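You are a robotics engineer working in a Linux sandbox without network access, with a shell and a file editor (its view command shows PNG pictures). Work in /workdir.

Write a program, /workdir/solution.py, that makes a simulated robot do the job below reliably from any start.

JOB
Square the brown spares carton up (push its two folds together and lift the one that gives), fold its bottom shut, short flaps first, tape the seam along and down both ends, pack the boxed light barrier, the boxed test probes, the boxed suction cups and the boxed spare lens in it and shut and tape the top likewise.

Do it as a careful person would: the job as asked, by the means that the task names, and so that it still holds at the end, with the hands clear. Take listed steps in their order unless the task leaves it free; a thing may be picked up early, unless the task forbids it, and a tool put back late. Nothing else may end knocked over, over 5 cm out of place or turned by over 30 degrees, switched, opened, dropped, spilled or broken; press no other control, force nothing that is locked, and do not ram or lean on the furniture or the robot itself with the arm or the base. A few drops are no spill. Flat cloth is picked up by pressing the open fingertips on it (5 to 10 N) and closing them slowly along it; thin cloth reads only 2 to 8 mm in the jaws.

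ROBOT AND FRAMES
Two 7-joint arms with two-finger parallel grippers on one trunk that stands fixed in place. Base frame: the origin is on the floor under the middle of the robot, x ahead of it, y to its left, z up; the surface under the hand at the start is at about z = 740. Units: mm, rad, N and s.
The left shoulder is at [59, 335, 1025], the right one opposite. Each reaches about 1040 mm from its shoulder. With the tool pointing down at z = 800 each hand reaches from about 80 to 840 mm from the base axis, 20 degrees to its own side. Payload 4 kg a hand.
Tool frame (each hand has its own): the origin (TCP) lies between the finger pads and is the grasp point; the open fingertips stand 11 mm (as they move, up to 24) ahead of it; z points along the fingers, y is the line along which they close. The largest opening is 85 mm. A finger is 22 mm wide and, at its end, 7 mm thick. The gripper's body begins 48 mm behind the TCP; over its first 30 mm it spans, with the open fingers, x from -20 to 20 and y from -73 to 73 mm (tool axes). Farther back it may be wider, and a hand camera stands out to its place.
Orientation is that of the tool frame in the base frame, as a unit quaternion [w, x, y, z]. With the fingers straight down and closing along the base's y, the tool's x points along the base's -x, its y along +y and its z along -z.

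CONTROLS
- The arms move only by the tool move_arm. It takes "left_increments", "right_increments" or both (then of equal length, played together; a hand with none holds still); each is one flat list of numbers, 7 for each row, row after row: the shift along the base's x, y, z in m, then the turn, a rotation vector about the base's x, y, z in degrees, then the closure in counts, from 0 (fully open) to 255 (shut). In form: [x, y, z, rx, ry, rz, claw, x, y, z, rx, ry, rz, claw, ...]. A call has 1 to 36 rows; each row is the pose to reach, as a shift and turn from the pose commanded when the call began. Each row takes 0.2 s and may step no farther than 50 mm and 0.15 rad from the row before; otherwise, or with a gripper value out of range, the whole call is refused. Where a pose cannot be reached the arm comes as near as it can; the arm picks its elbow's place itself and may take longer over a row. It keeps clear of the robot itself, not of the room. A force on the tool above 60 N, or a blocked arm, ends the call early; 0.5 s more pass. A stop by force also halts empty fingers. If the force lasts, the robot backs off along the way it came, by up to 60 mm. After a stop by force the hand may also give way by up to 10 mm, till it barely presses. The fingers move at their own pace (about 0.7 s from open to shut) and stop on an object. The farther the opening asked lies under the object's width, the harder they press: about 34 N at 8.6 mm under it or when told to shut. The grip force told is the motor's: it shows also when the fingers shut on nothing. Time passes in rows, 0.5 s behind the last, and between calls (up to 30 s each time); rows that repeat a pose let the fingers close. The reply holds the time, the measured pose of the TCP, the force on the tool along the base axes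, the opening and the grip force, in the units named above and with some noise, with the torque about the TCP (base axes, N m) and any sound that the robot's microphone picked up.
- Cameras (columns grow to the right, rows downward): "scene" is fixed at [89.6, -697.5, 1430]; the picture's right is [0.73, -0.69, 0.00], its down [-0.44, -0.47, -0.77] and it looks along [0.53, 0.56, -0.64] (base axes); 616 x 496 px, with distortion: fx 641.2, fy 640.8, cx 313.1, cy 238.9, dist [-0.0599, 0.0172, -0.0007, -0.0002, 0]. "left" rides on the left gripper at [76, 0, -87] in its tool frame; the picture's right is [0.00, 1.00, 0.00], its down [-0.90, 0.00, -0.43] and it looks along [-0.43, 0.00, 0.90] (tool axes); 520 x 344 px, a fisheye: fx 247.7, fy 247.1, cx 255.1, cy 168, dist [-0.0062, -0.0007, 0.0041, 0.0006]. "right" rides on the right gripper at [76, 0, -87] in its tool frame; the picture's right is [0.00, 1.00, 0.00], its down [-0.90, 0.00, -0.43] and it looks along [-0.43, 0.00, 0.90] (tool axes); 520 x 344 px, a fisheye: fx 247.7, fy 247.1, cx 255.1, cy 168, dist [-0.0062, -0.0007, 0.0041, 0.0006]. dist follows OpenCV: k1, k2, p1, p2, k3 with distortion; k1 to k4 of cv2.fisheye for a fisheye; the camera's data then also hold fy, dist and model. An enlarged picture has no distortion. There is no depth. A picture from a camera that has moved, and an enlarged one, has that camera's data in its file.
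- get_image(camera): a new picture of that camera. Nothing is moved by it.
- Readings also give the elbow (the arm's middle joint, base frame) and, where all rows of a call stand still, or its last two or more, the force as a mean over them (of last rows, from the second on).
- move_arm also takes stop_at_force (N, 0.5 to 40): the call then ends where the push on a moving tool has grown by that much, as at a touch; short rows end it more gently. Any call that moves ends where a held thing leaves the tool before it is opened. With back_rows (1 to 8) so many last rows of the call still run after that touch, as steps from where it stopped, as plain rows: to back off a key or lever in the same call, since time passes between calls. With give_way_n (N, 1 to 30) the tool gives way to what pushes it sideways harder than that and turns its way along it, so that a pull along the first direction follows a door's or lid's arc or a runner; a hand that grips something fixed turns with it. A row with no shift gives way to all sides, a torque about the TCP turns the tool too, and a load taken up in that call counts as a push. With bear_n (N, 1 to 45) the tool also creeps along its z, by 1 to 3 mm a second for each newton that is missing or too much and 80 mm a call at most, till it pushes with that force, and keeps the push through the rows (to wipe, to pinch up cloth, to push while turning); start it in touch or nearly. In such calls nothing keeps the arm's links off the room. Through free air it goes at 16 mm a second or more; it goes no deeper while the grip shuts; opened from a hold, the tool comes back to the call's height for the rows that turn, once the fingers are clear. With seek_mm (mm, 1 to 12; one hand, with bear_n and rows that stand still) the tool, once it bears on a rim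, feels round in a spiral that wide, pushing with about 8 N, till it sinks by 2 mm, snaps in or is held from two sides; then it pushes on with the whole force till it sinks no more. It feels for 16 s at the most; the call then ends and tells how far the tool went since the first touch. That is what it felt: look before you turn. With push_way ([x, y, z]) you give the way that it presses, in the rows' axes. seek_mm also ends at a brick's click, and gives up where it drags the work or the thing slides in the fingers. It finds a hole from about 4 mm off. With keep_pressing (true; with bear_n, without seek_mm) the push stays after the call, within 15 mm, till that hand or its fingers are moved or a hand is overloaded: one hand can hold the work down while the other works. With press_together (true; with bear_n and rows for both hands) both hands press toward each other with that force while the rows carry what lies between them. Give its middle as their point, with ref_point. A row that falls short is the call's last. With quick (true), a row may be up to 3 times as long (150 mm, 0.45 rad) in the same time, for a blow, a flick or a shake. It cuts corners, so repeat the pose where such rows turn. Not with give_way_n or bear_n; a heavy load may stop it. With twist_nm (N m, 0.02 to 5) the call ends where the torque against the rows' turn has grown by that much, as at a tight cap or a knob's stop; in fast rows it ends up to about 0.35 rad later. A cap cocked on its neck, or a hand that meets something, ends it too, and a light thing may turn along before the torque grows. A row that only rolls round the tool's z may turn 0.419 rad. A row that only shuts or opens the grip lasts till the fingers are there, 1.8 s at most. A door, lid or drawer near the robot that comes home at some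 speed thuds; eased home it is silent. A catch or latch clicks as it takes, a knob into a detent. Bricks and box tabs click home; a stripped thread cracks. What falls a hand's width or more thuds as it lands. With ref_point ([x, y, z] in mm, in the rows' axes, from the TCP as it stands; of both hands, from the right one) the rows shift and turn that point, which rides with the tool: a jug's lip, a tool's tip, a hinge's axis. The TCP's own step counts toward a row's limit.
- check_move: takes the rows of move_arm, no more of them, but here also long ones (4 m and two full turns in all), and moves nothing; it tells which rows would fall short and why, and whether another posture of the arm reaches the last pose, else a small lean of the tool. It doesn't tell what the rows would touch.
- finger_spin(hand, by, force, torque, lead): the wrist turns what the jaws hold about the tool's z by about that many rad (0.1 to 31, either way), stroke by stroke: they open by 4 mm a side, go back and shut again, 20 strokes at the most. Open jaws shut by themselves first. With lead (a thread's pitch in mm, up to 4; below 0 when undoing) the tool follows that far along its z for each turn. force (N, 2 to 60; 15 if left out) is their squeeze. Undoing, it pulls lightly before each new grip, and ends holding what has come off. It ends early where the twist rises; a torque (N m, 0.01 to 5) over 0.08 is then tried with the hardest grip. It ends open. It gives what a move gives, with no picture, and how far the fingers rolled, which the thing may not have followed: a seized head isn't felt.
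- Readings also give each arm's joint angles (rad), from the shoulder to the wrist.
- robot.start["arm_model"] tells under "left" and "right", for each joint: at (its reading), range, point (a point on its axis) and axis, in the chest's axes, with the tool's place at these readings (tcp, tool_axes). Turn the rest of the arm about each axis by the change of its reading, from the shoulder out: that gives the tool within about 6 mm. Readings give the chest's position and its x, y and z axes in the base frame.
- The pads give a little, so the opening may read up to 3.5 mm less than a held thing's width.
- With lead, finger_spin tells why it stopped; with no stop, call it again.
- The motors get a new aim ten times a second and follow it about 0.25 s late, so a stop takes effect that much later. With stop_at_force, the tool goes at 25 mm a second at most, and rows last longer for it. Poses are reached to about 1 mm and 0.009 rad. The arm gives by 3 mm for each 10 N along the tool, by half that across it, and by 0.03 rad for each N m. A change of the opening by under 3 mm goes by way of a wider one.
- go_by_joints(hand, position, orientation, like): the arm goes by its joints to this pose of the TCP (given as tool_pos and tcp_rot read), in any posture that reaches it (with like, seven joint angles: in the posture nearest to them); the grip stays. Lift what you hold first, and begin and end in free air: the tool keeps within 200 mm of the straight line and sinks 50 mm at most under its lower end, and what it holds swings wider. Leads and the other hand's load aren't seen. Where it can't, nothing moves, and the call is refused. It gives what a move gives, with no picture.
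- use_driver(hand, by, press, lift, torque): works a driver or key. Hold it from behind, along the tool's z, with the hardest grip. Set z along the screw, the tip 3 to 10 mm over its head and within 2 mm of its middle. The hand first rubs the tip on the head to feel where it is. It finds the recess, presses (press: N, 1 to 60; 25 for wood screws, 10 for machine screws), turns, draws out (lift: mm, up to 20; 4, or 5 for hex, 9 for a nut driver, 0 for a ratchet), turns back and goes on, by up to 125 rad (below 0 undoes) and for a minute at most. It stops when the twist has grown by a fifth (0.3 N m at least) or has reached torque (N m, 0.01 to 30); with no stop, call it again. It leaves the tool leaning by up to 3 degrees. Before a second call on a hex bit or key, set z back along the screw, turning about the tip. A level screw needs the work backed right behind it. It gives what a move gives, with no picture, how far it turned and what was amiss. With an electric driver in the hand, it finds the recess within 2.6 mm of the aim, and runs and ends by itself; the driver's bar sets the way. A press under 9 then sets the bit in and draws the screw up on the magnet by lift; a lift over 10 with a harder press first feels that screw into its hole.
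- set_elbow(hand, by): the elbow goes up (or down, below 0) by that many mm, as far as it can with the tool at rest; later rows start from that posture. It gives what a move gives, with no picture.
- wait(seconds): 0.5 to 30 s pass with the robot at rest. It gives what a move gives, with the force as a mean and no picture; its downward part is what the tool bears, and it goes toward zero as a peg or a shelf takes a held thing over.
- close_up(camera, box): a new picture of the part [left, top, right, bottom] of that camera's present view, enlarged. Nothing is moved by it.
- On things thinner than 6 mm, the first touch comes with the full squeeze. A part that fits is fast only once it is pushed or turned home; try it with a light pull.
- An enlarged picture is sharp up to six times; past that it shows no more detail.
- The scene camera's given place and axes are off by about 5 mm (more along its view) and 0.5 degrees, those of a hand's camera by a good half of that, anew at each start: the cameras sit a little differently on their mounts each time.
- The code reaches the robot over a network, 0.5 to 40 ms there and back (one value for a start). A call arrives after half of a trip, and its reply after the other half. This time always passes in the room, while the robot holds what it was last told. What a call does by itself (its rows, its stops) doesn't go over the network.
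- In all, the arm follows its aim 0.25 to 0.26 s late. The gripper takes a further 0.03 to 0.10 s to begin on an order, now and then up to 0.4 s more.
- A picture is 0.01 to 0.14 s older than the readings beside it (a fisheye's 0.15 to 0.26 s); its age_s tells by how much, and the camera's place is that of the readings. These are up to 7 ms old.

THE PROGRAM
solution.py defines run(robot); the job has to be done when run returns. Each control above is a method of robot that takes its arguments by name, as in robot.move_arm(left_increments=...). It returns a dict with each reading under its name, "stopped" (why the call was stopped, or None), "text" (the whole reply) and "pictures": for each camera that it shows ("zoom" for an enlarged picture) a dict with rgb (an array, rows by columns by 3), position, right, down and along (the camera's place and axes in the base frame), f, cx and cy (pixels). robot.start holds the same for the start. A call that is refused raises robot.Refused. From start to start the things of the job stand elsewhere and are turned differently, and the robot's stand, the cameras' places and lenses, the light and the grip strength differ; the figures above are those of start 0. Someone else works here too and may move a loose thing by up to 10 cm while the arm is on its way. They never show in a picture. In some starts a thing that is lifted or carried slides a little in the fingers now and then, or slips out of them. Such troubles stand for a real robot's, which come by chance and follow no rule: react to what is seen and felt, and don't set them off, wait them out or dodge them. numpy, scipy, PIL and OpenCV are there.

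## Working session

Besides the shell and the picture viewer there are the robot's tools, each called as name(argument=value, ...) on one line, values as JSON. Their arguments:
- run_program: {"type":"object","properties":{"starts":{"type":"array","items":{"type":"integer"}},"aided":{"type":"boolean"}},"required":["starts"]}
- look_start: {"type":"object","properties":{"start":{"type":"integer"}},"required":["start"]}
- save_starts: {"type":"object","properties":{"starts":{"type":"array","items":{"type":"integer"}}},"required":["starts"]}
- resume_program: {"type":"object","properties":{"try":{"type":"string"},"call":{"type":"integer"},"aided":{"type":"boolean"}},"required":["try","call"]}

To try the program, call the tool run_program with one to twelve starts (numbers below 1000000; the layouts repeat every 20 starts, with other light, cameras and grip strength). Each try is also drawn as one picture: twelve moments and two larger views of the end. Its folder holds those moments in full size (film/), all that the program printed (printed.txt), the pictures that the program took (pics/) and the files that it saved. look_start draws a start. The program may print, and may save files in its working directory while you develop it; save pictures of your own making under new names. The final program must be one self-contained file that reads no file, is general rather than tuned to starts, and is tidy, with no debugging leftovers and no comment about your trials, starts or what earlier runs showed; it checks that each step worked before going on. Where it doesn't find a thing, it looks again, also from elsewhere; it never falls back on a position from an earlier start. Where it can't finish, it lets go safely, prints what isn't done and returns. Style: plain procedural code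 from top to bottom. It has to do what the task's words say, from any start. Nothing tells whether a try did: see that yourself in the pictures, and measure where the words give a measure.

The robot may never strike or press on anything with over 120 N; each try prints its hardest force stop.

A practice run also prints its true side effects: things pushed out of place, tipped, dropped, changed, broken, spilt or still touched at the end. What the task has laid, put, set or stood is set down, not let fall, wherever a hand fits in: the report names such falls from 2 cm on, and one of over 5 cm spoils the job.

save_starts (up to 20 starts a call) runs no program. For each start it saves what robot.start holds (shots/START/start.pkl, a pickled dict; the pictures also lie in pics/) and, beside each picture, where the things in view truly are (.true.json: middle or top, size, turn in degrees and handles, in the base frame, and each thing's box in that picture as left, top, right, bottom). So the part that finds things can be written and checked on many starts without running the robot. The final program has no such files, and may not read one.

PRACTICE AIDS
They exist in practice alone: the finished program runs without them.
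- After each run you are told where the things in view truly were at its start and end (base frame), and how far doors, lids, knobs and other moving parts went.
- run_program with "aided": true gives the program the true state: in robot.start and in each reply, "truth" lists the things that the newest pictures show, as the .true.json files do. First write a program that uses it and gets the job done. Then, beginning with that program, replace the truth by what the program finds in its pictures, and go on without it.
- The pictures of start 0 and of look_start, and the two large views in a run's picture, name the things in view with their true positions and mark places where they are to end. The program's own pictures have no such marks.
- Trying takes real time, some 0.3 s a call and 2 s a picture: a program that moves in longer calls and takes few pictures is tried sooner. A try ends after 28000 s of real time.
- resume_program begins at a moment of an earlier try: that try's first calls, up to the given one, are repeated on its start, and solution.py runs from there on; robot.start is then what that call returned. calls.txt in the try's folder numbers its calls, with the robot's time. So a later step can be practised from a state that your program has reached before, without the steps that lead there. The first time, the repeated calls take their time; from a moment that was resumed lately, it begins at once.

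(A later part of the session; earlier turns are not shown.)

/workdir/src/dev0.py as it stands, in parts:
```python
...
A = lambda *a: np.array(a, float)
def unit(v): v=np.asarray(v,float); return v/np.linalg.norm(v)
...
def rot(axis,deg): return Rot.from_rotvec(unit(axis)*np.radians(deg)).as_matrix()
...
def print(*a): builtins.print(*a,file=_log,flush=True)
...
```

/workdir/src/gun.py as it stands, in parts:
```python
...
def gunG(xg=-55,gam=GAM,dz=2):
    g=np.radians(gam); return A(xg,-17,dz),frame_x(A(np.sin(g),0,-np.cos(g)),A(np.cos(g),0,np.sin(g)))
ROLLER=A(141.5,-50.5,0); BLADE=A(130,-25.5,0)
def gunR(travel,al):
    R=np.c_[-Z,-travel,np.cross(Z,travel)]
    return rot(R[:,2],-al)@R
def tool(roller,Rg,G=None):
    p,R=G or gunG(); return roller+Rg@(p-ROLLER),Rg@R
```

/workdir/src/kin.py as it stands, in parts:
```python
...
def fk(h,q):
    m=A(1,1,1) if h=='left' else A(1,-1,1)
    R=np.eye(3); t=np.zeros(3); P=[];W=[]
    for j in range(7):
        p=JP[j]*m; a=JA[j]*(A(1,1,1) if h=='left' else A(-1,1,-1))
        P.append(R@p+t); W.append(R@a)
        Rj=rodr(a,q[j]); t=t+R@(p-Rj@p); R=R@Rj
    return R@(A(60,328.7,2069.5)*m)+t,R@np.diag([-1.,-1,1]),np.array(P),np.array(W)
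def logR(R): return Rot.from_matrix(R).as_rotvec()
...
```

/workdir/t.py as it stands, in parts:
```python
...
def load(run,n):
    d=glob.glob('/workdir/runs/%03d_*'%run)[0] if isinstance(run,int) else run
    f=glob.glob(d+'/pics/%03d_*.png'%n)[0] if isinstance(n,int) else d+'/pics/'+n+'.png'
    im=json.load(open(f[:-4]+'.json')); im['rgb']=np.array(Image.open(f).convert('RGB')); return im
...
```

```bash
cd /workdir && cat src/kin.py src/cam.py src/gun.py src/lib1.py && echo ------- && cat src/f4.py && echo ------- && cat src/h1.py && echo ------ && cat src/h5.py && echo ------ && cat src/i4.py
```

```text
JP=A([60,330,896.5],[60,335.4,1024.9],[60,341.8,1235.3],[60,335.4,1445.6],[60,329,1654.1],[60,328.9,1760],[60,328.7,1927.4])
JA=A([0,0,-1],[0,1,0],[0,0,1],[0,1,0],[0,0,1],[0,1,0],[0,0,1])
QLO=A(-3.054,-2.199,-3.054,0.035,-3.054,-2.042,-3.054); QHI=A(3.054,2.199,3.054,2.531,3.054,2.042,3.054)
def rodr(a,t):
    K=np.array([[0,-a[2],a[1]],[a[2],0,-a[0]],[-a[1],a[0],0]]); return np.eye(3)+np.sin(t)*K+(1-np.cos(t))*K@K
def fk(h,q):
    m=A(1,1,1) if h=='left' else A(1,-1,1)
    R=np.eye(3); t=np.zeros(3); P=[];W=[]
    for j in range(7):
        p=JP[j]*m; a=JA[j]*(A(1,1,1) if h=='left' else A(-1,1,-1))
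        P.append(R@p+t); W.append(R@a)
        Rj=rodr(a,q[j]); t=t+R@(p-Rj@p); R=R@Rj
    return R@(A(60,328.7,2069.5)*m)+t,R@np.diag([-1.,-1,1]),np.array(P),np.array(W)
def logR(R): return Rot.from_matrix(R).as_rotvec()
def ik(h,q,p,R,it=60,mid=0.0):
    q=np.array(q,float)
    for i in range(it):
        p0,R0,P,W=fk(h,q)
        e=np.r_[(p-p0)/300,logR(R@R0.T)]
        J=np.r_[np.cross(W,p0-P).T/300,W.T]
        Jp=J.T@np.linalg.inv(J@J.T+1e-3*np.eye(6))
        dq=Jp@e
        if mid:
            g=-((2*q-QLO-QHI)/(QHI-QLO))**7; dq=dq+mid*(np.eye(7)-np.linalg.pinv(J)@J)@g
        elif np.abs(e).max()<1e-4: break
        q=np.clip(q+dq*min(1,0.3/max(1e-9,np.abs(dq).max())),QLO,QHI)
    p0,R0,P,W=fk(h,q)
    return q,np.linalg.norm(p-p0)+300*np.linalg.norm(logR(R@R0.T))
def Q(h): return np.array(S.r[h+'_joint angles'])
def cost(h,q):
    p,R,P,W=fk(h,q)
    return np.sum(((2*q-QLO-QHI)/(QHI-QLO))**8)+max(0,1050-P[3][2])/100
def best_q(h,p,R,seed=None):
    sg=1
    out=[]
    seeds=[seed] if seed is not None else [A(a,0.7,b,1.5,0,0.9,c) for a,b in((0,0),(0.5,-.5),(-.5,-.8)) for c in(-2,0,2)]
    for s in seeds:
        q,e=ik(h,s,p,R,40,mid=0.3); q,e=ik(h,q,p,R)
        if e<1: out.append((cost(h,q)+0.02*np.abs(q-Q(h))[:6].sum(),q))
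    return min(out,key=lambda t:t[0])[1] if out else None
def jgo(h,p,R,seed=None):
    q=best_q(h,np.array(p,float),R,seed)
    joints(h,p,R,q); print('jgo',h,np.round(q,2).tolist(),S.r[h+'_joint angles'],S.r['clock'])
import cv2
def project(im,P):
    P=np.asarray(P,float)-np.asarray(im['position'])
    x,y,z=P@np.asarray(im['right']),P@np.asarray(im['down']),P@np.asarray(im['along'])
    d=im.get('dist'); f=im['f']; fy=im.get('fy',f)
    if d is not None and im.get('model')=='fisheye':
        r=np.hypot(x,y)+1e-9; t=np.arctan2(r,z); t2=t*t
        s=t*(1+t2*(d[0]+t2*(d[1]+t2*(d[2]+t2*d[3]))))/r
        a,b=x*s,y*s; bad=t>1.25
    else:
        bad=z<1; z=np.where(bad,1,z); a,b=x/z,y/z
        if d is not None:
            r2=a*a+b*b; bad=bad|(r2>1.5); k=1+r2*(d[0]+r2*(d[1]+r2*d[4]))
            a,b=a*k+2*d[2]*a*b+d[3]*(r2+2*a*a),b*k+d[2]*(r2+2*b*b)+2*d[3]*a*b
    return np.stack([np.where(bad,-999,f*a+im['cx']),np.where(bad,-999,fy*b+im['cy'])],-1)
def rays(im,px):
    px=np.asarray(px,float).reshape(-1,1,2); d=im.get('dist')
    K=np.array([[im['f'],0,im['cx']],[0,im.get('fy',im['f']),im['cy']],[0,0,1]])
    if d is not None and im.get('model')=='fisheye': n=cv2.fisheye.undistortPoints(px,K,np.array(d,float))
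    else: n=cv2.undistortPoints(px,K,np.array(d if d is not None else [0,0,0,0,0],float))
    n=n.reshape(-1,2)
    v=n[:,:1]*np.asarray(im['right'])+n[:,1:]*np.asarray(im['down'])+np.asarray(im['along'])
    return v/np.linalg.norm(v,axis=1)[:,None]
def ortho(im,o,ex,ey,nx,ny):
    "pixel (col i,row j) shows the point o+i*ex+j*ey"
    i,j=np.meshgrid(np.arange(nx),np.arange(ny))
    uv=project(im,np.asarray(o,float)+i[...,None]*np.asarray(ex)+j[...,None]*np.asarray(ey)).astype(np.float32)
    return cv2.remap(im['rgb'],uv[...,0],uv[...,1],cv2.INTER_LINEAR)
GAM=42
def gunG(xg=-55,gam=GAM,dz=2):
    g=np.radians(gam); return A(xg,-17,dz),frame_x(A(np.sin(g),0,-np.cos(g)),A(np.cos(g),0,np.sin(g)))
ROLLER=A(141.5,-50.5,0); BLADE=A(130,-25.5,0)
def gunR(travel,al):
    R=np.c_[-Z,-travel,np.cross(Z,travel)]
    return rot(R[:,2],-al)@R
def tool(roller,Rg,G=None):
    p,R=G or gunG(); return roller+Rg@(p-ROLLER),Rg@R
def cone(C,Rc,s,nang,half,phi=45,tip=11):
    "Rc: rotation applied to the grasp; u=Rc[:,1]"
    n=rot(Y,nang)@-Z; f=np.radians(phi); z=-s*Y*np.cos(f)+n*np.sin(f); x=s*Y*np.sin(f)+n*np.cos(f)
    return C+Rc@(s*Y*half-tip*z+11*x),Rc@frame_x(z,x)
def both(ps,**kw): return play({'left':[p[0] for p in ps],'right':[p[1] for p in ps]},**kw)
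def centre():
    c=tr('brown spares carton'); Rc=rot(Z,c['yaw']+90); th=np.radians(tr('left wall')['now'])
    C=A(*c['centre'])+Rc@A(71.5,-70*np.cos(th),0); C[2]=861.5; return C,Rc
def line(h,b,step=45): return interp(S.cmd[h],b,step)
def heard(): return [l for l in S.r['text'].split('\n') if 'heard' in l]
def gs(tag,box=None):
    print('  ',heard(),'M',S.r['right_moment'],'w',S.r['right_grip_width'],'q',S.r['right_joint angles']); state(tag,box=box)
-------
def square(robot):
    init(robot); S.loose=True
    c=A(453,-171,740); a=np.radians(11); w=A(np.cos(a),np.sin(a),0); u=A(-np.sin(a),np.cos(a),0)
    RL=frame_x(-Z,u); RR=frame_x(-Z,-u)
    pl=c+u*120+Z*22; pr=c-u*260+Z*22
    S.claw['left']=S.claw['right']=90
    spin('left',RL,pl+Z*120); spin('right',RR,pr+Z*120); elbow('left'); elbow('right')
    go2((pl+Z*10,RL),(pr+Z*10,RR)); go2((pl,RL),(pr,RR))
    def L(th,pre):
        lean=np.clip((th-45)*0.68,0,34); R=rot(w,-lean)
        return c+u*(100-pre+np.clip(th/30,0,3))+Z*(2+11*np.sin(np.radians(lean)))+R@(u*11+Z*20),R@RL
    def corner(th,r=140):
        t=np.radians(th); return c-u*100+Z*3+r*(Z*np.sin(t)-u*np.cos(t))
    TA=A(-11,27.5,20); TB=A(0,-27.5,20)
    def Rt(th,pre,down=0):
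        R=rot(Z,np.interp(th,[70,95],[0,45]))@rot(u,-np.interp(th,[45,70],[0,24]))@RR
        depth=np.interp(th,[0,45],[7,10])+down
        tip=corner(th)+u*(pre-np.clip(th/20,0,3)-depth*max(0,-1/np.tan(np.radians(th))))-Z*depth-w*27.5
        return tip-R@TA,R
    ps=[(L(2.4,k),Rt(2.4,k)) for k in (-8,-2,4,10,15,19,23,23,23)]
    TH=[2.4,6,12,25,45,92]; PRE=[23,23,12,4,1.5,0]
    ths=np.r_[np.linspace(2.4,6,5)[1:],np.linspace(6,12,5)[1:],np.linspace(12,25,5)[1:],np.linspace(25,95,25)[1:]]
    both(ps+[(L(t,np.interp(t,TH,PRE)),Rt(t,np.interp(t,TH,PRE))) for t in ths]); show(); state('95'); mark('95')
    go('right',*Rt(95,0,25),stop_at_force=6); show()
    p,R=S.cmd['right']; go('right',p-Z*6); p,R=S.cmd['right']; state('pressed')
    q,_=S.cmd['left']; go('left',q+u*25+Z*10,step=10); go('left',q+u*190+Z*180); state('alone')
    arc=lambda t,r: (p+corner(t,r)-corner(95),R)
    play({'right':[arc(t,140) for t in np.linspace(95,134,12)[1:]]}); show(); state('134')
    play({'right':[arc(t,np.interp(t,[80,100,134],[147,142,140])) for t in np.linspace(134,80,16)[1:]]}); state('80')
    p,R=S.cmd['right']; go('right',p-u*45+Z*45,step=8); state('free'); mark('free')
    t=tr('brown spares carton'); th=np.radians(tr('left wall')['now'])
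    Rc=rot(Z,t['yaw']+90); C=A(*t['centre'][:2],743)+Rc@A(0,-70*np.cos(th),70*np.sin(th)); print(C)
    S.claw['left']=S.claw['right']=0
    G=lambda C,na,half:(cone(C,Rc,1,na,half),cone(C,Rc,-1,na,half))
    go('right',p-u*110+Z*45)
    go2(*G(C+Z*110,-40,150)); show(); elbow('right'); elbow('left'); go2(*G(C+Z*10,-40,135)); show(); state('pre'); mark('pre',C=C,Rc=Rc)
    go2(*G(C+Z*12,-40,97),step=4); show(); state('squeezed'); mark('sq',C=C,Rc=Rc)
    C2=A(C[0],C[1],905)
    go2(*G(C2,-40,97),step=15); state('lifted')
    both([G(C2-X*40*(na+40)/90,na,97) for na in np.linspace(-40,50,16)[1:]]); show(); state('turned')
    C3=A(C[0]-40,C[1],862)
    go2(*G(C3+X*9,50,97),step=8); state('down'); mark('down',C=C3,Rc=Rc)
    go2(*G(C3+X*9,50,135),step=4); show(); state('standing'); mark('standing',C=C3,Rc=Rc)
-------
def run(robot):
    square(robot)
    state('start'); f,b=A(*tr('brown spares carton')['centre']),A(*tr('back wall').get('centre',[483,-167,861]))
    Rc=rot(Z,tr('brown spares carton')['yaw']+90); C=f+Rc@A(71.5,-3,0); C[2]=861.5; w,u=Rc[:,0],Rc[:,1]; print(C)
    def P(s,ang,r,tilt,back=0):
        t=np.radians(ang); a=np.radians(tilt); z=-s*u*np.sin(a)-Z*np.cos(a); R=frame_x(z,s*u)
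        n=s*u*np.cos(t)+Z*np.sin(t); d=Z*np.cos(t)-s*u*np.sin(t)
        c=C+s*u*100+Z*46.5+d*r+n*(3+back)
        return c-24*z+R[:,0]*11*np.clip((90-ang+tilt)/30,-1,1),R
    PP=lambda *a:(P(1,*a),P(-1,*a))
    S.claw['left']=S.claw['right']=255
    go2(*[(S.cmd[h][0]+Z*100+s*u*30,S.cmd[h][1]) for h,s in(('left',1),('right',-1))])
    go2(*PP(0,55,30,25)); elbow('left'); elbow('right'); show(); state('pre'); mark('pre',C=C,Rc=Rc)
    go2(*PP(0,55,30,0),step=8)
    T=lambda a:np.interp(a,[0,90,150],[30,25,12])
    def arc(a,b): both([PP(t,50,T(t)) for t in np.linspace(a,b,int(abs(b-a)/8)+2)]+[PP(b,50,T(b))]*3)
    arc(0,30); state('30'); arc(30,60); state('60'); arc(60,90); state('90'); arc(90,15); state('back')
    arc(15,120); state('120'); arc(120,150); show(); state('150'); arc(150,40); state('back')
    go2(*[(S.cmd[h][0]+Z*80+s*u*50,S.cmd[h][1]) for h,s in(('left',1),('right',-1))]); state('free'); mark('free',C=C,Rc=Rc)
------
def run(robot):
    resume(robot,24,'free'); S.loose=True
    S.r=S.robot.wait(seconds=0.5)
    state('start'); C,Rc=centre(); w,u=Rc[:,0],Rc[:,1]; print(C)
    def flap(s,ang):
        t=np.radians(ang); return C+s*w*70+Z*50.5, Z*np.cos(t)-s*w*np.sin(t), s*w*np.cos(t)+Z*np.sin(t)
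    RA=frame_x(-Z,w); hold=C-w*20+Z*(46.5+3-5+11)
    def pinch(ang,back=0):
        o,d,n=flap(1,ang); z=unit(-u-d*.15)
        return o+d*54+u*92+n*1.5-z*back,frame_x(z,-d)
    def PR(ang,r,back=0):
        o,d,n=flap(-1,ang); return o+d*r+n*(3+back)-u*25+Z*11-w*11*np.clip((90-ang)/20,-1,1),RA
    def PL(ang,r,back=0,tilt=55):
        o,d,n=flap(1,ang); a=np.radians(tilt); R=frame_x(-u*np.sin(a)-Z*np.cos(a),u)
        return o+d*r+n*(3+back)+u*75-20*R[:,2]-w*28-R[:,0]*11,R
    S.claw['left']=100; S.claw['right']=0
    go('left',*pinch(0,90)); spin('right',RA,hold+Z*110); elbow('right')
    go2(pinch(0,50),(hold+Z*30,RA)); go2(pinch(0),(hold,RA),step=10); grip('left',255); show(); state('held')
    play({'left':[pinch(a) for a in np.linspace(0,58,11)[1:]]+[pinch(58)]*2}); show(); state('58')
    go('right',hold+Z*95,step=25); p,R=PR(0,60,20); go('right',p+Z*40); go('right',p)
    def arc(h,P,a,b,r0,r1):
        n=int(abs(b-a)/6)+2; play({h:line(h,P(a,r0),8)+[P(t,r) for t,r in zip(np.linspace(a,b,n),np.linspace(r0,r1,n))]+[P(b,r1)]*2})
    arc('right',PR,0,100,60,42); show(); state('100')
    play({'left':[pinch(a) for a in np.linspace(58,34,5)[1:]]}); grip('left',170); go('left',*pinch(32,60),step=10); state('released')
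    S.claw['left']=90; p,R=PL(20,58,20); go('left',pinch(32,60)[0]+Z*50); go('left',p+Z*30,R); go('left',p)
    arc('left',PL,20,97,58,42); show(); state('shut')
    go('right',S.cmd['right'][0]+Z*30,step=10); go('right',S.cmd['right'][0]+Z*100-u*100); show(); state('alone'); mark('alone',C=C,Rc=Rc)
    g=A(439,-566,769); Rg=rot(Z,10); r0=g+Rg@ROLLER
    p,R=tool(r0,Rg)
    S.claw['right']=100
    go('right',p+Z*220); spin('right',R,p+Z*150); elbow('right')
    go('right',p+Z*20); go('right',p,step=10)
    grip('right',255); S.loose=False
    go('right',p+Z*60,step=10); go('right',p+Z*260); show()
    go('right',*tool(C-u*160+Z*60,gunR(u,50))); S.r=S.robot.wait(seconds=1); show(); pic('right'); state('gun'); mark('gun',C=C,Rc=Rc)
------
def run(robot):
    e=resume(robot,28,'gun'); S.loose=True; BOX=[220,60,480,270]
    go('left',S.cmd['left'][0]-Z*9,step=3); state('start',box=BOX); C,Rc=centre(); w,u=Rc[:,0],Rc[:,1]
    T=lambda a,z,al:tool(C+u*a+Z*z,gunR(u,al))
    go('right',*T(-135,3,45)); go('right',*T(-106,3,45),step=5); print(heard(),force('right'))
    go('right',*T(-109,50,45),step=5); gs('up',BOX)
    play({'right':[T(-103-np.interp(t,[0,.5,1.57],[7,12,13])*np.cos(t),53.5+np.interp(t,[0,.5,1.57],[7,12,13])*np.sin(t),45-t*45) for t in np.linspace(0,1.57,14)]}); gs('edge',BOX)
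    go('right',*T(-95,61,-35),step=4); go('right',*T(-65,61,-35),step=5); gs('-35',BOX)
    go('right',*T(-65,61,-5)); go('right',*T(-35,61,-5),step=5); gs('-5',BOX)
    go('right',*T(-35,61,22)); go('right',*T(-10,61,22),step=5); gs('22',BOX)
    go('right',*T(30,90,0),step=5); gs('air',BOX)
    for al in (30,50,70,90):
        go('right',*T(30,90+max(0,al-40)*1.0,al),rstep=0.07); gs(str(al),BOX)
        if any('rip' not in h for h in heard()): break
    go('right',S.cmd['right'][0]+Z*40,step=6); gs('off',BOX)
```

```bash
cd /workdir && ls runs | tail -5 && ls runs/$(ls runs | tail -1) runs/$(ls runs | tail -1)/film && cat t.py && cat /tmp/lay.py | head -60
```

```text
029_start4
030_start4
031_start4
032_start4
033_start4
runs/033_start4:
calls.txt
film
film.png
log.txt
pics
printed.txt
solution.py

runs/033_start4/film:
00_152s.png
01_152s.png
02_152s.png
03_152s.png
04_163s.png
05_163s.png
06_173s.png
07_173s.png
08_182s.png
09_182s.png
10_190s.png
11_190s.png
# offline helpers
import os,json,glob
_cwd=os.getcwd(); os.chdir('/tmp')
for f in ('dev0','kin','cam'): exec(open(f'/workdir/src/{f}.py').read())
os.chdir(_cwd)
from builtins import print
from PIL import Image
def load(run,n):
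    d=glob.glob('/workdir/runs/%03d_*'%run)[0] if isinstance(run,int) else run
    f=glob.glob(d+'/pics/%03d_*.png'%n)[0] if isinstance(n,int) else d+'/pics/'+n+'.png'
    im=json.load(open(f[:-4]+'.json')); im['rgb']=np.array(Image.open(f).convert('RGB')); return im
def save(a,name='a'): Image.fromarray(a).save(f'/workdir/v/{name}.png')
def grid(a,x0,y0,sx,sy,step=20):
    a=a.copy(); H,W=a.shape[:2]
    for v in range(-1000,1500,step):
        i=int(round((v-x0)/sx)); j=int(round((v-y0)/sy))
        if 0<=i<W: a[:,i]=a[:,i]*0.7+np.array([255,255,255])*0.3; cv2.putText(a,str(v),(i+1,10),0,0.35,(255,255,0))
        if 0<=j<H: a[j]=a[j]*0.7+np.array([255,255,255])*0.3; cv2.putText(a,str(v),(0,j-1),0,0.35,(255,255,0))
    return a
import json,glob,numpy as np,cv2
tiles=[]
for s in range(20):
    th={}
    for f in glob.glob(f'/workdir/shots/{s}/**/*.true.json',recursive=True):
        for t in json.load(open(f))['things']:
            k=t['name']+(str(np.round(A:=np.array(t.get('centre',[0,0,0]))/30)) if 'roll' in t['name'] else '')
            th[k]=t
    im=np.full((200,330,3),255,np.uint8)
    P=lambda x,y:(int((450-y)/4),int((900-x)/4))
    for v in (-200,0): cv2.line(im,P(100,v),P(900,v),(200,200,200))
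    for v in (400,600): cv2.line(im,P(v,450),P(v,-900),(200,200,200))
    ymin=1e9
    for k,t in th.items():
        if 'size' not in t or 'centre' not in t or 'yaw' not in t: continue
        c=np.array(t['centre'][:2]); a=np.radians(t['yaw']); e=np.array([np.cos(a),np.sin(a)]); n=np.array([-e[1],e[0]]); L,W=t['size'][:2]
        if k=='brown spares carton': c=c+e*70; L,W=340,244
        pts=[c+e*L/2*i+n*W/2*j for i,j in((1,1),(1,-1),(-1,-1),(-1,1))]
        col=(255,0,0) if 'boxed' in k else (0,100,180) if 'carton' in k else (0,0,255) if 'gun' in k else (0,0,0)
        cv2.polylines(im,[np.array([P(*p) for p in pts])],True,col)
    cv2.putText(im,str(s),(2,14),0,0.5,(0,0,0)); cv2.rectangle(im,(0,0),(329,199),(0,0,0)); tiles.append(im)
cv2.imwrite('/workdir/v/a.png',np.vstack([np.hstack(tiles[i:i+4]) for i in range(0,20,4)]))
```

View /workdir/start0/pics/000_scene.png

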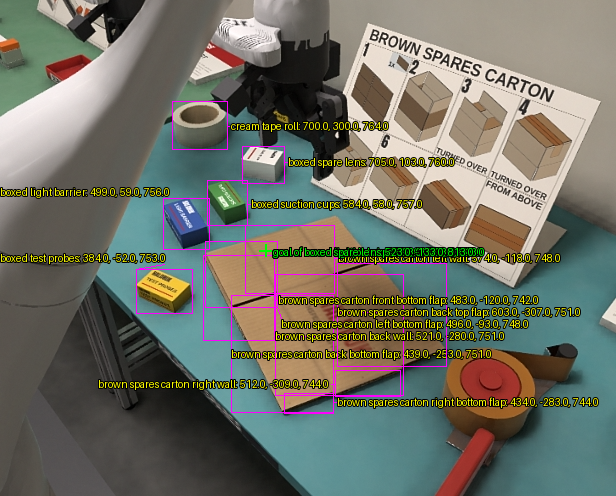

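View /workdir/runs/033_start4/film/04_163s.png

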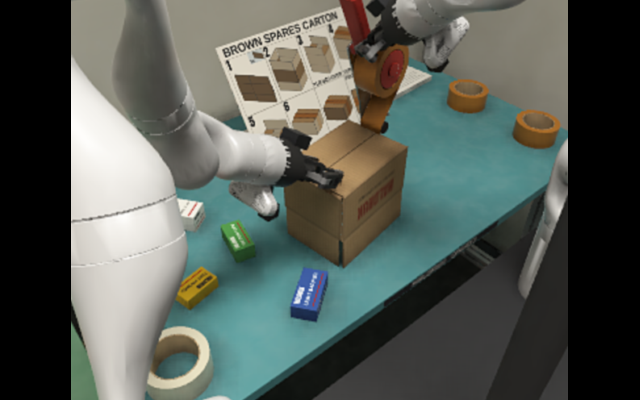

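```bash
cd /workdir && python3 /tmp/lay.py && python3 - <<'E'
import json,glob,numpy as np
for s in range(20):
    th={}
    for f in glob.glob(f'/workdir/shots/{s}/**/*.true.json',recursive=True):
        for t in json.load(open(f))['things']:
            th[t['name']]=t
    out=[]
    for k,t in th.items():
        if k=='brown spares carton' or 'gun' in k or 'leaf' in k or 'card' in k or 'boxed' in k and 'goal' not in k:
            out.append('%s %s %s'%(k.replace('brown spares ','').replace('boxed ','')[:9],[int(v) for v in t['centre'][:2]],int(t.get('yaw',0))))
    print(s,' | '.join(sorted(out)))
print([ (k,t.get('size')) for k,t in th.items() if 'flap' not in k and 'wall' not in k])
E
```

```text
0 carton [565, -147] -108 | light bar [499, 59] -104 | spare len [705, 103] -151 | suction c [584, 58] 76 | test prob [384, -52] -72
1 carton [406, -206] -74 | leaflet [815, -334] -87 | light bar [523, 175] 17 | red tape  [489, -566] 10 | spare len [488, -38] -153 | suction c [492, 66] 0 | test prob [375, -1] 136
2 carton [528, -180] -89 | light bar [484, -2] 161 | red tape  [489, -516] 10 | spare len [502, 187] -48 | suction c [706, 23] -24 | test prob [361, 150] 37
3 carton [333, -188] -93 | leaflet [714, -273] -92 | light bar [231, 115] 86 | red tape  [389, -516] 10 | spare len [364, 122] -65 | suction c [378, -33] 0 | test prob [565, 77] -170
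4 carton [453, -171] -79 | leaflet [764, -337] -87 | light bar [315, 10] -53 | spare len [637, 83] -53 | suction c [507, 37] -11 | test prob [457, 158] 103
5 carton [331, -165] -80 | light bar [262, 131] 5 | red tape  [389, -516] 10 | spare len [448, 184] 51 | suction c [409, 70] -93 | test prob [517, -2] 56
6 carton [381, -187] 0 | leaflet [734, -165] -85 | light bar [230, 56] 88 | red tape  [389, -516] 10 | spare len [561, 163] 80 | suction c [357, 75] 101 | test prob [436, 71] -71
7 carton [464, -217] -93 | leaflet [801, -277] -92 | light bar [362, 82] 137 | red tape  [489, -566] 10 | spare len [487, -33] -15 | suction c [587, 4] -137 | test prob [607, 125] -92
8 carton [469, -130] -92 | leaflet [746, -226] -93 | light bar [409, 35] -21 | spare len [431, 135] 132 | suction c [296, 20] -165 | test prob [627, 47] 72
9 light bar [602, 5] -57 | red tape  [439, -616] 10 | spare len [503, 29] -64 | suction c [295, -51] -84 | test prob [471, -65] 56
10 carton [451, -160] -80 | light bar [329, 42] 95 | red tape  [439, -516] 10 | spare len [389, 201] -89 | suction c [576, 144] -11 | test prob [417, 24] -47
11 carton [405, -185] -85 | light bar [326, 70] 147 | spare len [450, 69] 174 | suction c [590, -34] -96 | test prob [382, 175] 25
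12 carton [452, -220] -79 | light bar [402, -22] -108 | spare len [486, 55] 10 | suction c [603, 177] -88 | test prob [577, -28] 3
13 carton [437, -36] -99 | light bar [398, 217] -121 | spare len [603, 203] -148 | suction c [536, 292] -175 | test prob [505, 209] 63
14 carton [397, -17] -104 | leaflet [749, -64] -93 | light bar [277, 192] -119 | spare len [513, 257] 149 | suction c [475, 162] 31 | test prob [397, 262] -151
15 carton [468, -203] -106 | leaflet [746, -259] -87 | light bar [392, 140] 48 | red tape  [389, -566] 10 | spare len [267, -12] 22 | suction c [524, 98] 38 | test prob [472, -21] 5
16 carton [385, -78] -103 | leaflet [703, -195] -89 | light bar [474, 95] 77 | red tape  [439, -516] 10 | spare len [319, 181] -166 | suction c [612, 133] -142 | test prob [440, 214] -160
17 carton [403, -125] -143 | leaflet [745, -113] -90 | light bar [304, 77] -78 | red tape  [389, -516] 10 | spare len [518, 165] 122 | suction c [228, -34] -14 | test prob [512, 52] -174
18 carton [420, -260] -75 | leaflet [764, -293] -89 | light bar [496, -27] 100 | red tape  [439, -616] 10 | spare len [405, -93] -130 | suction c [567, -78] 95 | test prob [289, 50] 23
19 carton [588, -124] 148 | light bar [399, 197] -107 | spare len [583, 267] 47 | suction c [490, 196] 59 | test prob [391, 84] -133
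[('brown spares carton', [200.0, 101.0, 4.0]), ('boxed light barrier', [90.0, 46.0, 32.0]), ('brown spares carton inside', [188.0, 128.0]), ('boxed test probes', [70.0, 42.0, 26.0]), ('boxed suction cups', [80.0, 40.0, 34.0]), ('boxed spare lens', [48.0, 66.0, 40.0])]
```

```bash
cd /workdir && cat > /tmp/k1.py <<'E'
exec(open('/workdir/t.py').read())
exec(open('/workdir/src/gun.py').read())
def segd(a,b,c,d):
    s=np.linspace(0,1,12)[:,None]; P=a+(b-a)*s; Qq=c+(d-c)*s
    return np.linalg.norm(P[:,None]-Qq[None],axis=2).min()
def caps(h,q):
    p,R,P,W=fk(h,q); z=R[:,2]
    return [(P[1]-Z*300,P[1],55),(P[1],P[3],50),(P[3],P[5],47),(P[5],p-z*135,47),(p-z*135,p-z*60,45),(p-z*150+R[:,0]*55,p-z*100+R[:,0]*80,30),(p-z*60,p+z*10,30)]
def guncaps(roller,Rg):
    f=lambda x,y:roller+Rg@(A(x,y,0)-ROLLER)
    return [(f(-153,-17),f(-25,-17),18),(f(35,8),f(36,8),58),(f(60,-20),f(135,-45),30)]
def dist(a,b): return min(segd(x[0],x[1],y[0],y[1])-x[2]-y[2] for x in a for y in b)
def swivel(h,p,R,ang):
    "posture with the elbow swung by ang (deg) from straight up about shoulder-wrist; + = outward"
    sg=1 if h=='left' else -1
    Sh=A(60,335.4*sg,1024.9); Wr=p-R[:,2]*309.5; d=np.linalg.norm(Wr-Sh); a=(Wr-Sh)/d
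    if d>733 or d<245: return None
    l1,l2=420.7,314.4; x=(l1*l1-l2*l2+d*d)/(2*d); r=np.sqrt(l1*l1-x*x)
    up=unit(Z-a*a[2]); E=Sh+a*x+rot(a,-sg*ang)@up*r
    best=None
    for seed in ([0,.7,0,1.5,0,.9,0],[-.8,.7,0,1.5,0,.9,0],[.8,.7,0,1.5,0,.9,0],[0,1.2,-1,1.5,1,.9,0],[0,1.2,1,1.5,-1,.9,0]):
        q=np.array(seed,float)
        for i in range(60):
            p0,R0,P,W=fk(h,q); e=np.r_[(p-p0)/300,logR(R@R0.T),(E-P[3])/300*.3]
            Je=np.cross(W,P[3]-P).T/300*.3; Je[:,3:]=0
            J=np.r_[np.cross(W,p0-P).T/300,W.T,Je]
            dq=np.linalg.solve(J.T@J+1e-3*np.eye(7),J.T@e); q=q+dq*min(1,.4/np.abs(dq).max())
            if np.abs(dq).max()<1e-3: break
        q=(q+np.pi)%(2*np.pi)-np.pi
        if np.linalg.norm(e[:6])<.02 and np.linalg.norm(e[6:])<.02 and q[3]>0 and q[1]>-0.3: return q
if __name__=='__main__':
  for top in (915,843):
   for C in (A(420,-130,0),A(420,-230,0),A(490,-130,0),A(490,-230,0)):
    for yaw in (0,15,30,45):
      for gam in (42,55):
        Rc=rot(Z,yaw); w,u=Rc[:,0],Rc[:,1]; G=gunG(gam=gam); out=[]
        for a,z,al in ((-115,-50,45),(0,12,0),(115,-50,-48)):
            ro=C+u*a+Z*(top+z); p,R=tool(ro,gunR(u,al),G); q=swivel('right',p,R,0)
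            out.append('none' if q is None else 'J4 %.2f J6 %.2f J7 %.2f'%(q[3],q[5],q[6]))
        print(top,C[:2],yaw,gam,out,(p-R[:,2]*309.5).round())
E
python3 /tmp/k1.py 2>&1 | cut -c1-170 | head -70
```

```text
915 [ 420. -130.] 0 42 ['J4 2.42 J6 1.15 J7 -1.33', 'J4 2.12 J6 0.86 J7 1.75', 'J4 1.14 J6 -1.66 J7 -1.15'] [ 188.  263. 1160.]
915 [ 420. -130.] 0 55 ['J4 2.22 J6 -1.17 J7 1.46', 'J4 1.92 J6 0.95 J7 2.20', 'J4 0.83 J6 1.85 J7 2.17'] [ 240.  297. 1191.]
915 [ 420. -130.] 15 42 ['J4 2.10 J6 1.21 J7 -1.52', 'J4 2.17 J6 0.53 J7 2.37', 'J4 1.52 J6 -1.47 J7 -1.26'] [  94.  189. 1160.]
915 [ 420. -130.] 15 55 ['J4 1.89 J6 -1.28 J7 1.34', 'J4 1.95 J6 0.80 J7 2.74', 'J4 1.27 J6 -1.62 J7 -1.07'] [ 136.  236. 1191.]
915 [ 420. -130.] 30 42 ['J4 1.75 J6 1.33 J7 -1.68', 'J4 2.17 J6 0.45 J7 -2.66', 'J4 1.86 J6 1.32 J7 1.76'] [  23.   94. 1160.]
915 [ 420. -130.] 30 55 ['J4 1.53 J6 1.44 J7 -1.91', 'J4 1.94 J6 0.77 J7 -2.90', 'J4 1.64 J6 -1.43 J7 -1.16'] [  51.  150. 1191.]
915 [ 420. -130.] 45 42 ['J4 1.38 J6 1.49 J7 -1.82', 'J4 2.10 J6 0.72 J7 -1.90', 'J4 2.19 J6 1.20 J7 1.63'] [ -22.  -17. 1160.]
915 [ 420. -130.] 45 55 ['J4 1.13 J6 1.64 J7 -2.01', 'J4 1.89 J6 0.88 J7 -2.35', 'J4 1.97 J6 -1.28 J7 -1.24'] [  -9.   45. 1191.]
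915 [ 420. -230.] 0 42 ['J4 2.15 J6 1.25 J7 -1.47', 'J4 2.22 J6 0.62 J7 2.25', 'J4 1.57 J6 -1.51 J7 -1.31'] [ 188.  163. 1160.]
915 [ 420. -230.] 0 55 ['J4 1.95 J6 -1.31 J7 1.40', 'J4 2.02 J6 0.84 J7 2.66', 'J4 1.34 J6 -1.64 J7 -1.14'] [ 240.  197. 1191.]
915 [ 420. -230.] 15 42 ['J4 1.83 J6 -1.35 J7 1.53', 'J4 2.22 J6 0.49 J7 -2.73', 'J4 1.88 J6 -1.37 J7 -1.42'] [  94.   89. 1160.]
915 [ 420. -230.] 15 55 ['J4 1.63 J6 -1.45 J7 1.30', 'J4 2.01 J6 0.80 J7 -2.94', 'J4 1.67 J6 -1.48 J7 -1.21'] [ 136.  136. 1191.]
915 [ 420. -230.] 30 42 ['J4 1.50 J6 1.49 J7 -1.74', 'J4 2.17 J6 0.77 J7 -1.90', 'J4 2.18 J6 1.27 J7 1.61'] [  23.   -6. 1160.]
915 [ 420. -230.] 30 55 ['J4 1.27 J6 1.62 J7 -1.93', 'J4 1.97 J6 0.90 J7 -2.35', 'J4 1.98 J6 -1.35 J7 -1.28'] [  51.   50. 1191.]
915 [ 420. -230.] 45 42 ['J4 1.13 J6 1.67 J7 -1.87', 'J4 2.07 J6 1.04 J7 -1.55', 'J4 2.47 J6 1.22 J7 1.50'] [ -22. -117. 1160.]
915 [ 420. -230.] 45 55 ['J4 0.86 J6 1.84 J7 -2.03', 'J4 1.89 J6 1.07 J7 -1.95', 'J4 2.27 J6 -1.26 J7 -1.36'] [  -9.  -55. 1191.]
915 [ 490. -130.] 0 42 ['J4 2.30 J6 1.08 J7 -1.43', 'J4 2.02 J6 0.68 J7 1.91', 'J4 1.05 J6 -1.60 J7 -1.05'] [ 258.  263. 1160.]
915 [ 490. -130.] 0 55 ['J4 2.08 J6 -1.11 J7 1.35', 'J4 1.80 J6 0.87 J7 2.37', 'J4 0.66 J6 1.84 J7 2.31'] [ 310.  297. 1191.]
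915 [ 490. -130.] 15 42 ['J4 1.93 J6 1.18 J7 -1.63', 'J4 2.06 J6 0.41 J7 2.65', 'J4 1.49 J6 -1.39 J7 -1.20'] [ 164.  189. 1160.]
915 [ 490. -130.] 15 55 ['J4 1.70 J6 -1.27 J7 1.22', 'J4 1.83 J6 0.75 J7 2.91', 'J4 1.21 J6 -1.56 J7 -0.98'] [ 206.  236. 1191.]
915 [ 490. -130.] 30 42 ['J4 1.54 J6 1.33 J7 -1.81', 'J4 2.04 J6 0.45 J7 -2.43', 'J4 1.87 J6 1.21 J7 1.80'] [  93.   94. 1160.]
915 [ 490. -130.] 30 55 ['J4 1.28 J6 1.48 J7 -2.05', 'J4 1.80 J6 0.77 J7 -2.78', 'J4 1.63 J6 -1.34 J7 -1.09'] [ 121.  150. 1191.]
915 [ 490. -130.] 45 42 ['J4 1.08 J6 1.54 J7 -1.99', 'J4 1.95 J6 0.72 J7 -1.85', 'J4 2.22 J6 1.08 J7 1.65'] [  48.  -17. 1160.]
915 [ 490. -130.] 45 55 ['J4 0.74 J6 1.75 J7 -2.20', 'J4 1.73 J6 0.89 J7 -2.30', 'J4 1.99 J6 -1.17 J7 -1.18'] [  61.   45. 1191.]
915 [ 490. -230.] 0 42 ['J4 2.05 J6 1.19 J7 -1.56', 'J4 2.12 J6 0.48 J7 2.43', 'J4 1.48 J6 -1.44 J7 -1.23'] [ 258.  163. 1160.]
915 [ 490. -230.] 0 55 ['J4 1.83 J6 -1.26 J7 1.29', 'J4 1.90 J6 0.78 J7 2.78', 'J4 1.22 J6 -1.61 J7 -1.03'] [ 310.  197. 1191.]
915 [ 490. -230.] 15 42 ['J4 1.68 J6 -1.32 J7 1.41', 'J4 2.11 J6 0.43 J7 -2.62', 'J4 1.84 J6 -1.28 J7 -1.36'] [ 164.   89. 1160.]
915 [ 490. -230.] 15 55 ['J4 1.45 J6 -1.44 J7 1.18', 'J4 1.88 J6 0.76 J7 -2.88', 'J4 1.61 J6 -1.40 J7 -1.12'] [ 206.  136. 1191.]
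915 [ 490. -230.] 30 42 ['J4 1.28 J6 1.50 J7 -1.88', 'J4 2.04 J6 0.69 J7 -1.90', 'J4 2.18 J6 1.15 J7 1.65'] [  93.   -6. 1160.]
915 [ 490. -230.] 30 55 ['J4 1.00 J6 1.67 J7 -2.08', 'J4 1.83 J6 0.87 J7 -2.35', 'J4 1.96 J6 -1.24 J7 -1.21'] [ 121.   50. 1191.]
915 [ 490. -230.] 45 42 ['J4 0.79 J6 1.73 J7 -2.06', 'J4 1.92 J6 0.97 J7 -1.59', 'J4 2.50 J6 1.08 J7 1.52'] [  48. -117. 1160.]
915 [ 490. -230.] 45 55 ['J4 0.28 J6 2.01 J7 -2.32', 'J4 1.73 J6 1.04 J7 -1.98', 'J4 2.28 J6 -1.12 J7 -1.29'] [  61.  -55. 1191.]
843 [ 420. -130.] 0 42 ['J4 2.48 J6 1.10 J7 -0.98', 'J4 2.30 J6 -0.70 J7 -1.73', 'J4 1.20 J6 -1.58 J7 -1.27'] [ 188.  263. 1088.]
843 [ 420. -130.] 0 55 ['J4 2.29 J6 1.06 J7 -1.41', 'J4 2.11 J6 0.73 J7 2.02', 'J4 0.93 J6 -1.74 J7 -1.09'] [ 240.  297. 1119.]
843 [ 420. -130.] 15 42 ['J4 2.14 J6 1.15 J7 -1.29', 'J4 2.37 J6 -0.32 J7 -1.30', 'J4 1.58 J6 1.39 J7 1.73'] [  94.  189. 1088.]
843 [ 420. -130.] 15 55 ['J4 1.94 J6 -1.17 J7 1.52', 'J4 2.15 J6 0.55 J7 2.63', 'J4 1.35 J6 -1.51 J7 -1.20'] [ 136.  236. 1119.]
843 [ 420. -130.] 30 42 ['J4 1.79 J6 1.26 J7 -1.51', 'J4 2.36 J6 0.21 J7 -2.11', 'J4 1.92 J6 1.24 J7 1.57'] [  23.   94. 1088.]
843 [ 420. -130.] 30 55 ['J4 1.58 J6 1.34 J7 -1.77', 'J4 2.14 J6 0.52 J7 -2.82', 'J4 1.71 J6 -1.32 J7 -1.31'] [  51.  150. 1119.]
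843 [ 420. -130.] 45 42 ['J4 1.42 J6 1.42 J7 -1.69', 'J4 2.28 J6 0.57 J7 -1.50', 'J4 2.25 J6 1.13 J7 1.36'] [ -22.  -17. 1088.]
843 [ 420. -130.] 45 55 ['J4 1.19 J6 1.54 J7 -1.90', 'J4 2.08 J6 0.66 J7 -2.18', 'J4 2.05 J6 1.17 J7 1.70'] [  -9.   45. 1119.]
843 [ 420. -230.] 0 42 ['J4 2.19 J6 1.17 J7 -1.23', 'J4 2.43 J6 -0.42 J7 -1.33', 'J4 1.62 J6 1.42 J7 1.68'] [ 188.  163. 1088.]
843 [ 420. -230.] 0 55 ['J4 2.01 J6 -1.19 J7 1.59', 'J4 2.22 J6 0.60 J7 2.54', 'J4 1.41 J6 -1.53 J7 -1.26'] [ 240.  197. 1119.]
843 [ 420. -230.] 15 42 ['J4 1.87 J6 1.27 J7 -1.44', 'J4 2.43 J6 0.23 J7 -2.31', 'J4 1.94 J6 1.28 J7 1.54'] [  94.   89. 1088.]
843 [ 420. -230.] 15 55 ['J4 1.68 J6 -1.33 J7 1.44', 'J4 2.22 J6 0.54 J7 -2.87', 'J4 1.74 J6 -1.36 J7 -1.36'] [ 136.  136. 1119.]
843 [ 420. -230.] 30 42 ['J4 1.54 J6 1.41 J7 -1.61', 'J4 2.36 J6 0.61 J7 -1.51', 'J4 2.25 J6 1.17 J7 1.36'] [  23.   -6. 1088.]
843 [ 420. -230.] 30 55 ['J4 1.33 J6 1.51 J7 -1.82', 'J4 2.17 J6 0.68 J7 -2.18', 'J4 2.05 J6 -1.22 J7 -1.48'] [  51.   50. 1119.]
843 [ 420. -230.] 45 42 ['J4 1.17 J6 1.59 J7 -1.75', 'J4 2.25 J6 0.89 J7 -1.27', 'none'] [ -22. -117. 1088.]
843 [ 420. -230.] 45 55 ['J4 0.92 J6 1.73 J7 -1.92', 'J4 2.08 J6 0.86 J7 -1.77', 'J4 2.35 J6 1.11 J7 1.51'] [  -9.  -55. 1119.]
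843 [ 490. -130.] 0 42 ['J4 2.35 J6 1.08 J7 -1.12', 'J4 2.20 J6 -0.54 J7 -1.63', 'J4 1.11 J6 -1.53 J7 -1.18'] [ 258.  263. 1088.]
843 [ 490. -130.] 0 55 ['J4 2.14 J6 -1.03 J7 1.61', 'J4 1.99 J6 0.65 J7 2.20', 'J4 0.77 J6 -1.73 J7 -0.97'] [ 310.  297. 1119.]
843 [ 490. -130.] 15 42 ['J4 1.97 J6 1.13 J7 -1.43', 'J4 2.24 J6 -0.18 J7 -1.08', 'J4 1.54 J6 1.31 J7 1.79'] [ 164.  189. 1088.]
843 [ 490. -130.] 15 55 ['J4 1.76 J6 -1.18 J7 1.39', 'J4 2.01 J6 0.51 J7 2.84', 'J4 1.29 J6 -1.46 J7 -1.11'] [ 206.  236. 1119.]
843 [ 490. -130.] 30 42 ['J4 1.57 J6 1.27 J7 -1.66', 'J4 2.21 J6 0.26 J7 -1.85', 'J4 1.92 J6 1.15 J7 1.59'] [  93.   94. 1088.]
843 [ 490. -130.] 30 55 ['J4 1.33 J6 1.38 J7 -1.92', 'J4 1.98 J6 0.53 J7 -2.68', 'J4 1.70 J6 -1.24 J7 -1.25'] [ 121.  150. 1119.]
843 [ 490. -130.] 45 42 ['J4 1.12 J6 1.47 J7 -1.87', 'J4 2.12 J6 0.58 J7 -1.49', 'J4 2.29 J6 1.06 J7 1.34'] [  48.  -17. 1088.]
843 [ 490. -130.] 45 55 ['J4 0.81 J6 1.65 J7 -2.09', 'J4 1.91 J6 0.69 J7 -2.13', 'J4 2.07 J6 1.08 J7 1.72'] [  61.   45. 1119.]
843 [ 490. -230.] 0 42 ['J4 2.09 J6 1.14 J7 -1.33', 'J4 2.31 J6 -0.27 J7 -1.28', 'J4 1.53 J6 -1.37 J7 -1.37'] [ 258.  163. 1088.]
843 [ 490. -230.] 0 55 ['J4 1.88 J6 -1.17 J7 1.47', 'J4 2.09 J6 0.53 J7 2.68', 'J4 1.29 J6 -1.50 J7 -1.15'] [ 310.  197. 1119.]
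843 [ 490. -230.] 15 42 ['J4 1.72 J6 1.25 J7 -1.57', 'J4 2.30 J6 0.20 J7 -2.02', 'J4 1.90 J6 1.21 J7 1.59'] [ 164.   89. 1088.]
843 [ 490. -230.] 15 55 ['J4 1.50 J6 -1.34 J7 1.31', 'J4 2.07 J6 0.52 J7 -2.80', 'J4 1.68 J6 -1.30 J7 -1.27'] [ 206.  136. 1119.]
843 [ 490. -230.] 30 42 ['J4 1.32 J6 1.43 J7 -1.76', 'J4 2.22 J6 0.55 J7 -1.51', 'J4 2.25 J6 1.10 J7 1.37'] [  93.   -6. 1088.]
843 [ 490. -230.] 30 55 ['J4 1.06 J6 1.57 J7 -1.97', 'J4 2.01 J6 0.66 J7 -2.18', 'J4 2.04 J6 -1.14 J7 -1.42'] [ 121.   50. 1119.]
843 [ 490. -230.] 45 42 ['J4 0.84 J6 1.66 J7 -1.94', 'J4 2.08 J6 0.83 J7 -1.32', 'none'] [  48. -117. 1088.]
843 [ 490. -230.] 45 55 ['J4 0.43 J6 1.89 J7 -2.17', 'J4 1.91 J6 0.85 J7 -1.81', 'J4 2.38 J6 1.02 J7 1.53'] [  61.  -55. 1119.]
```

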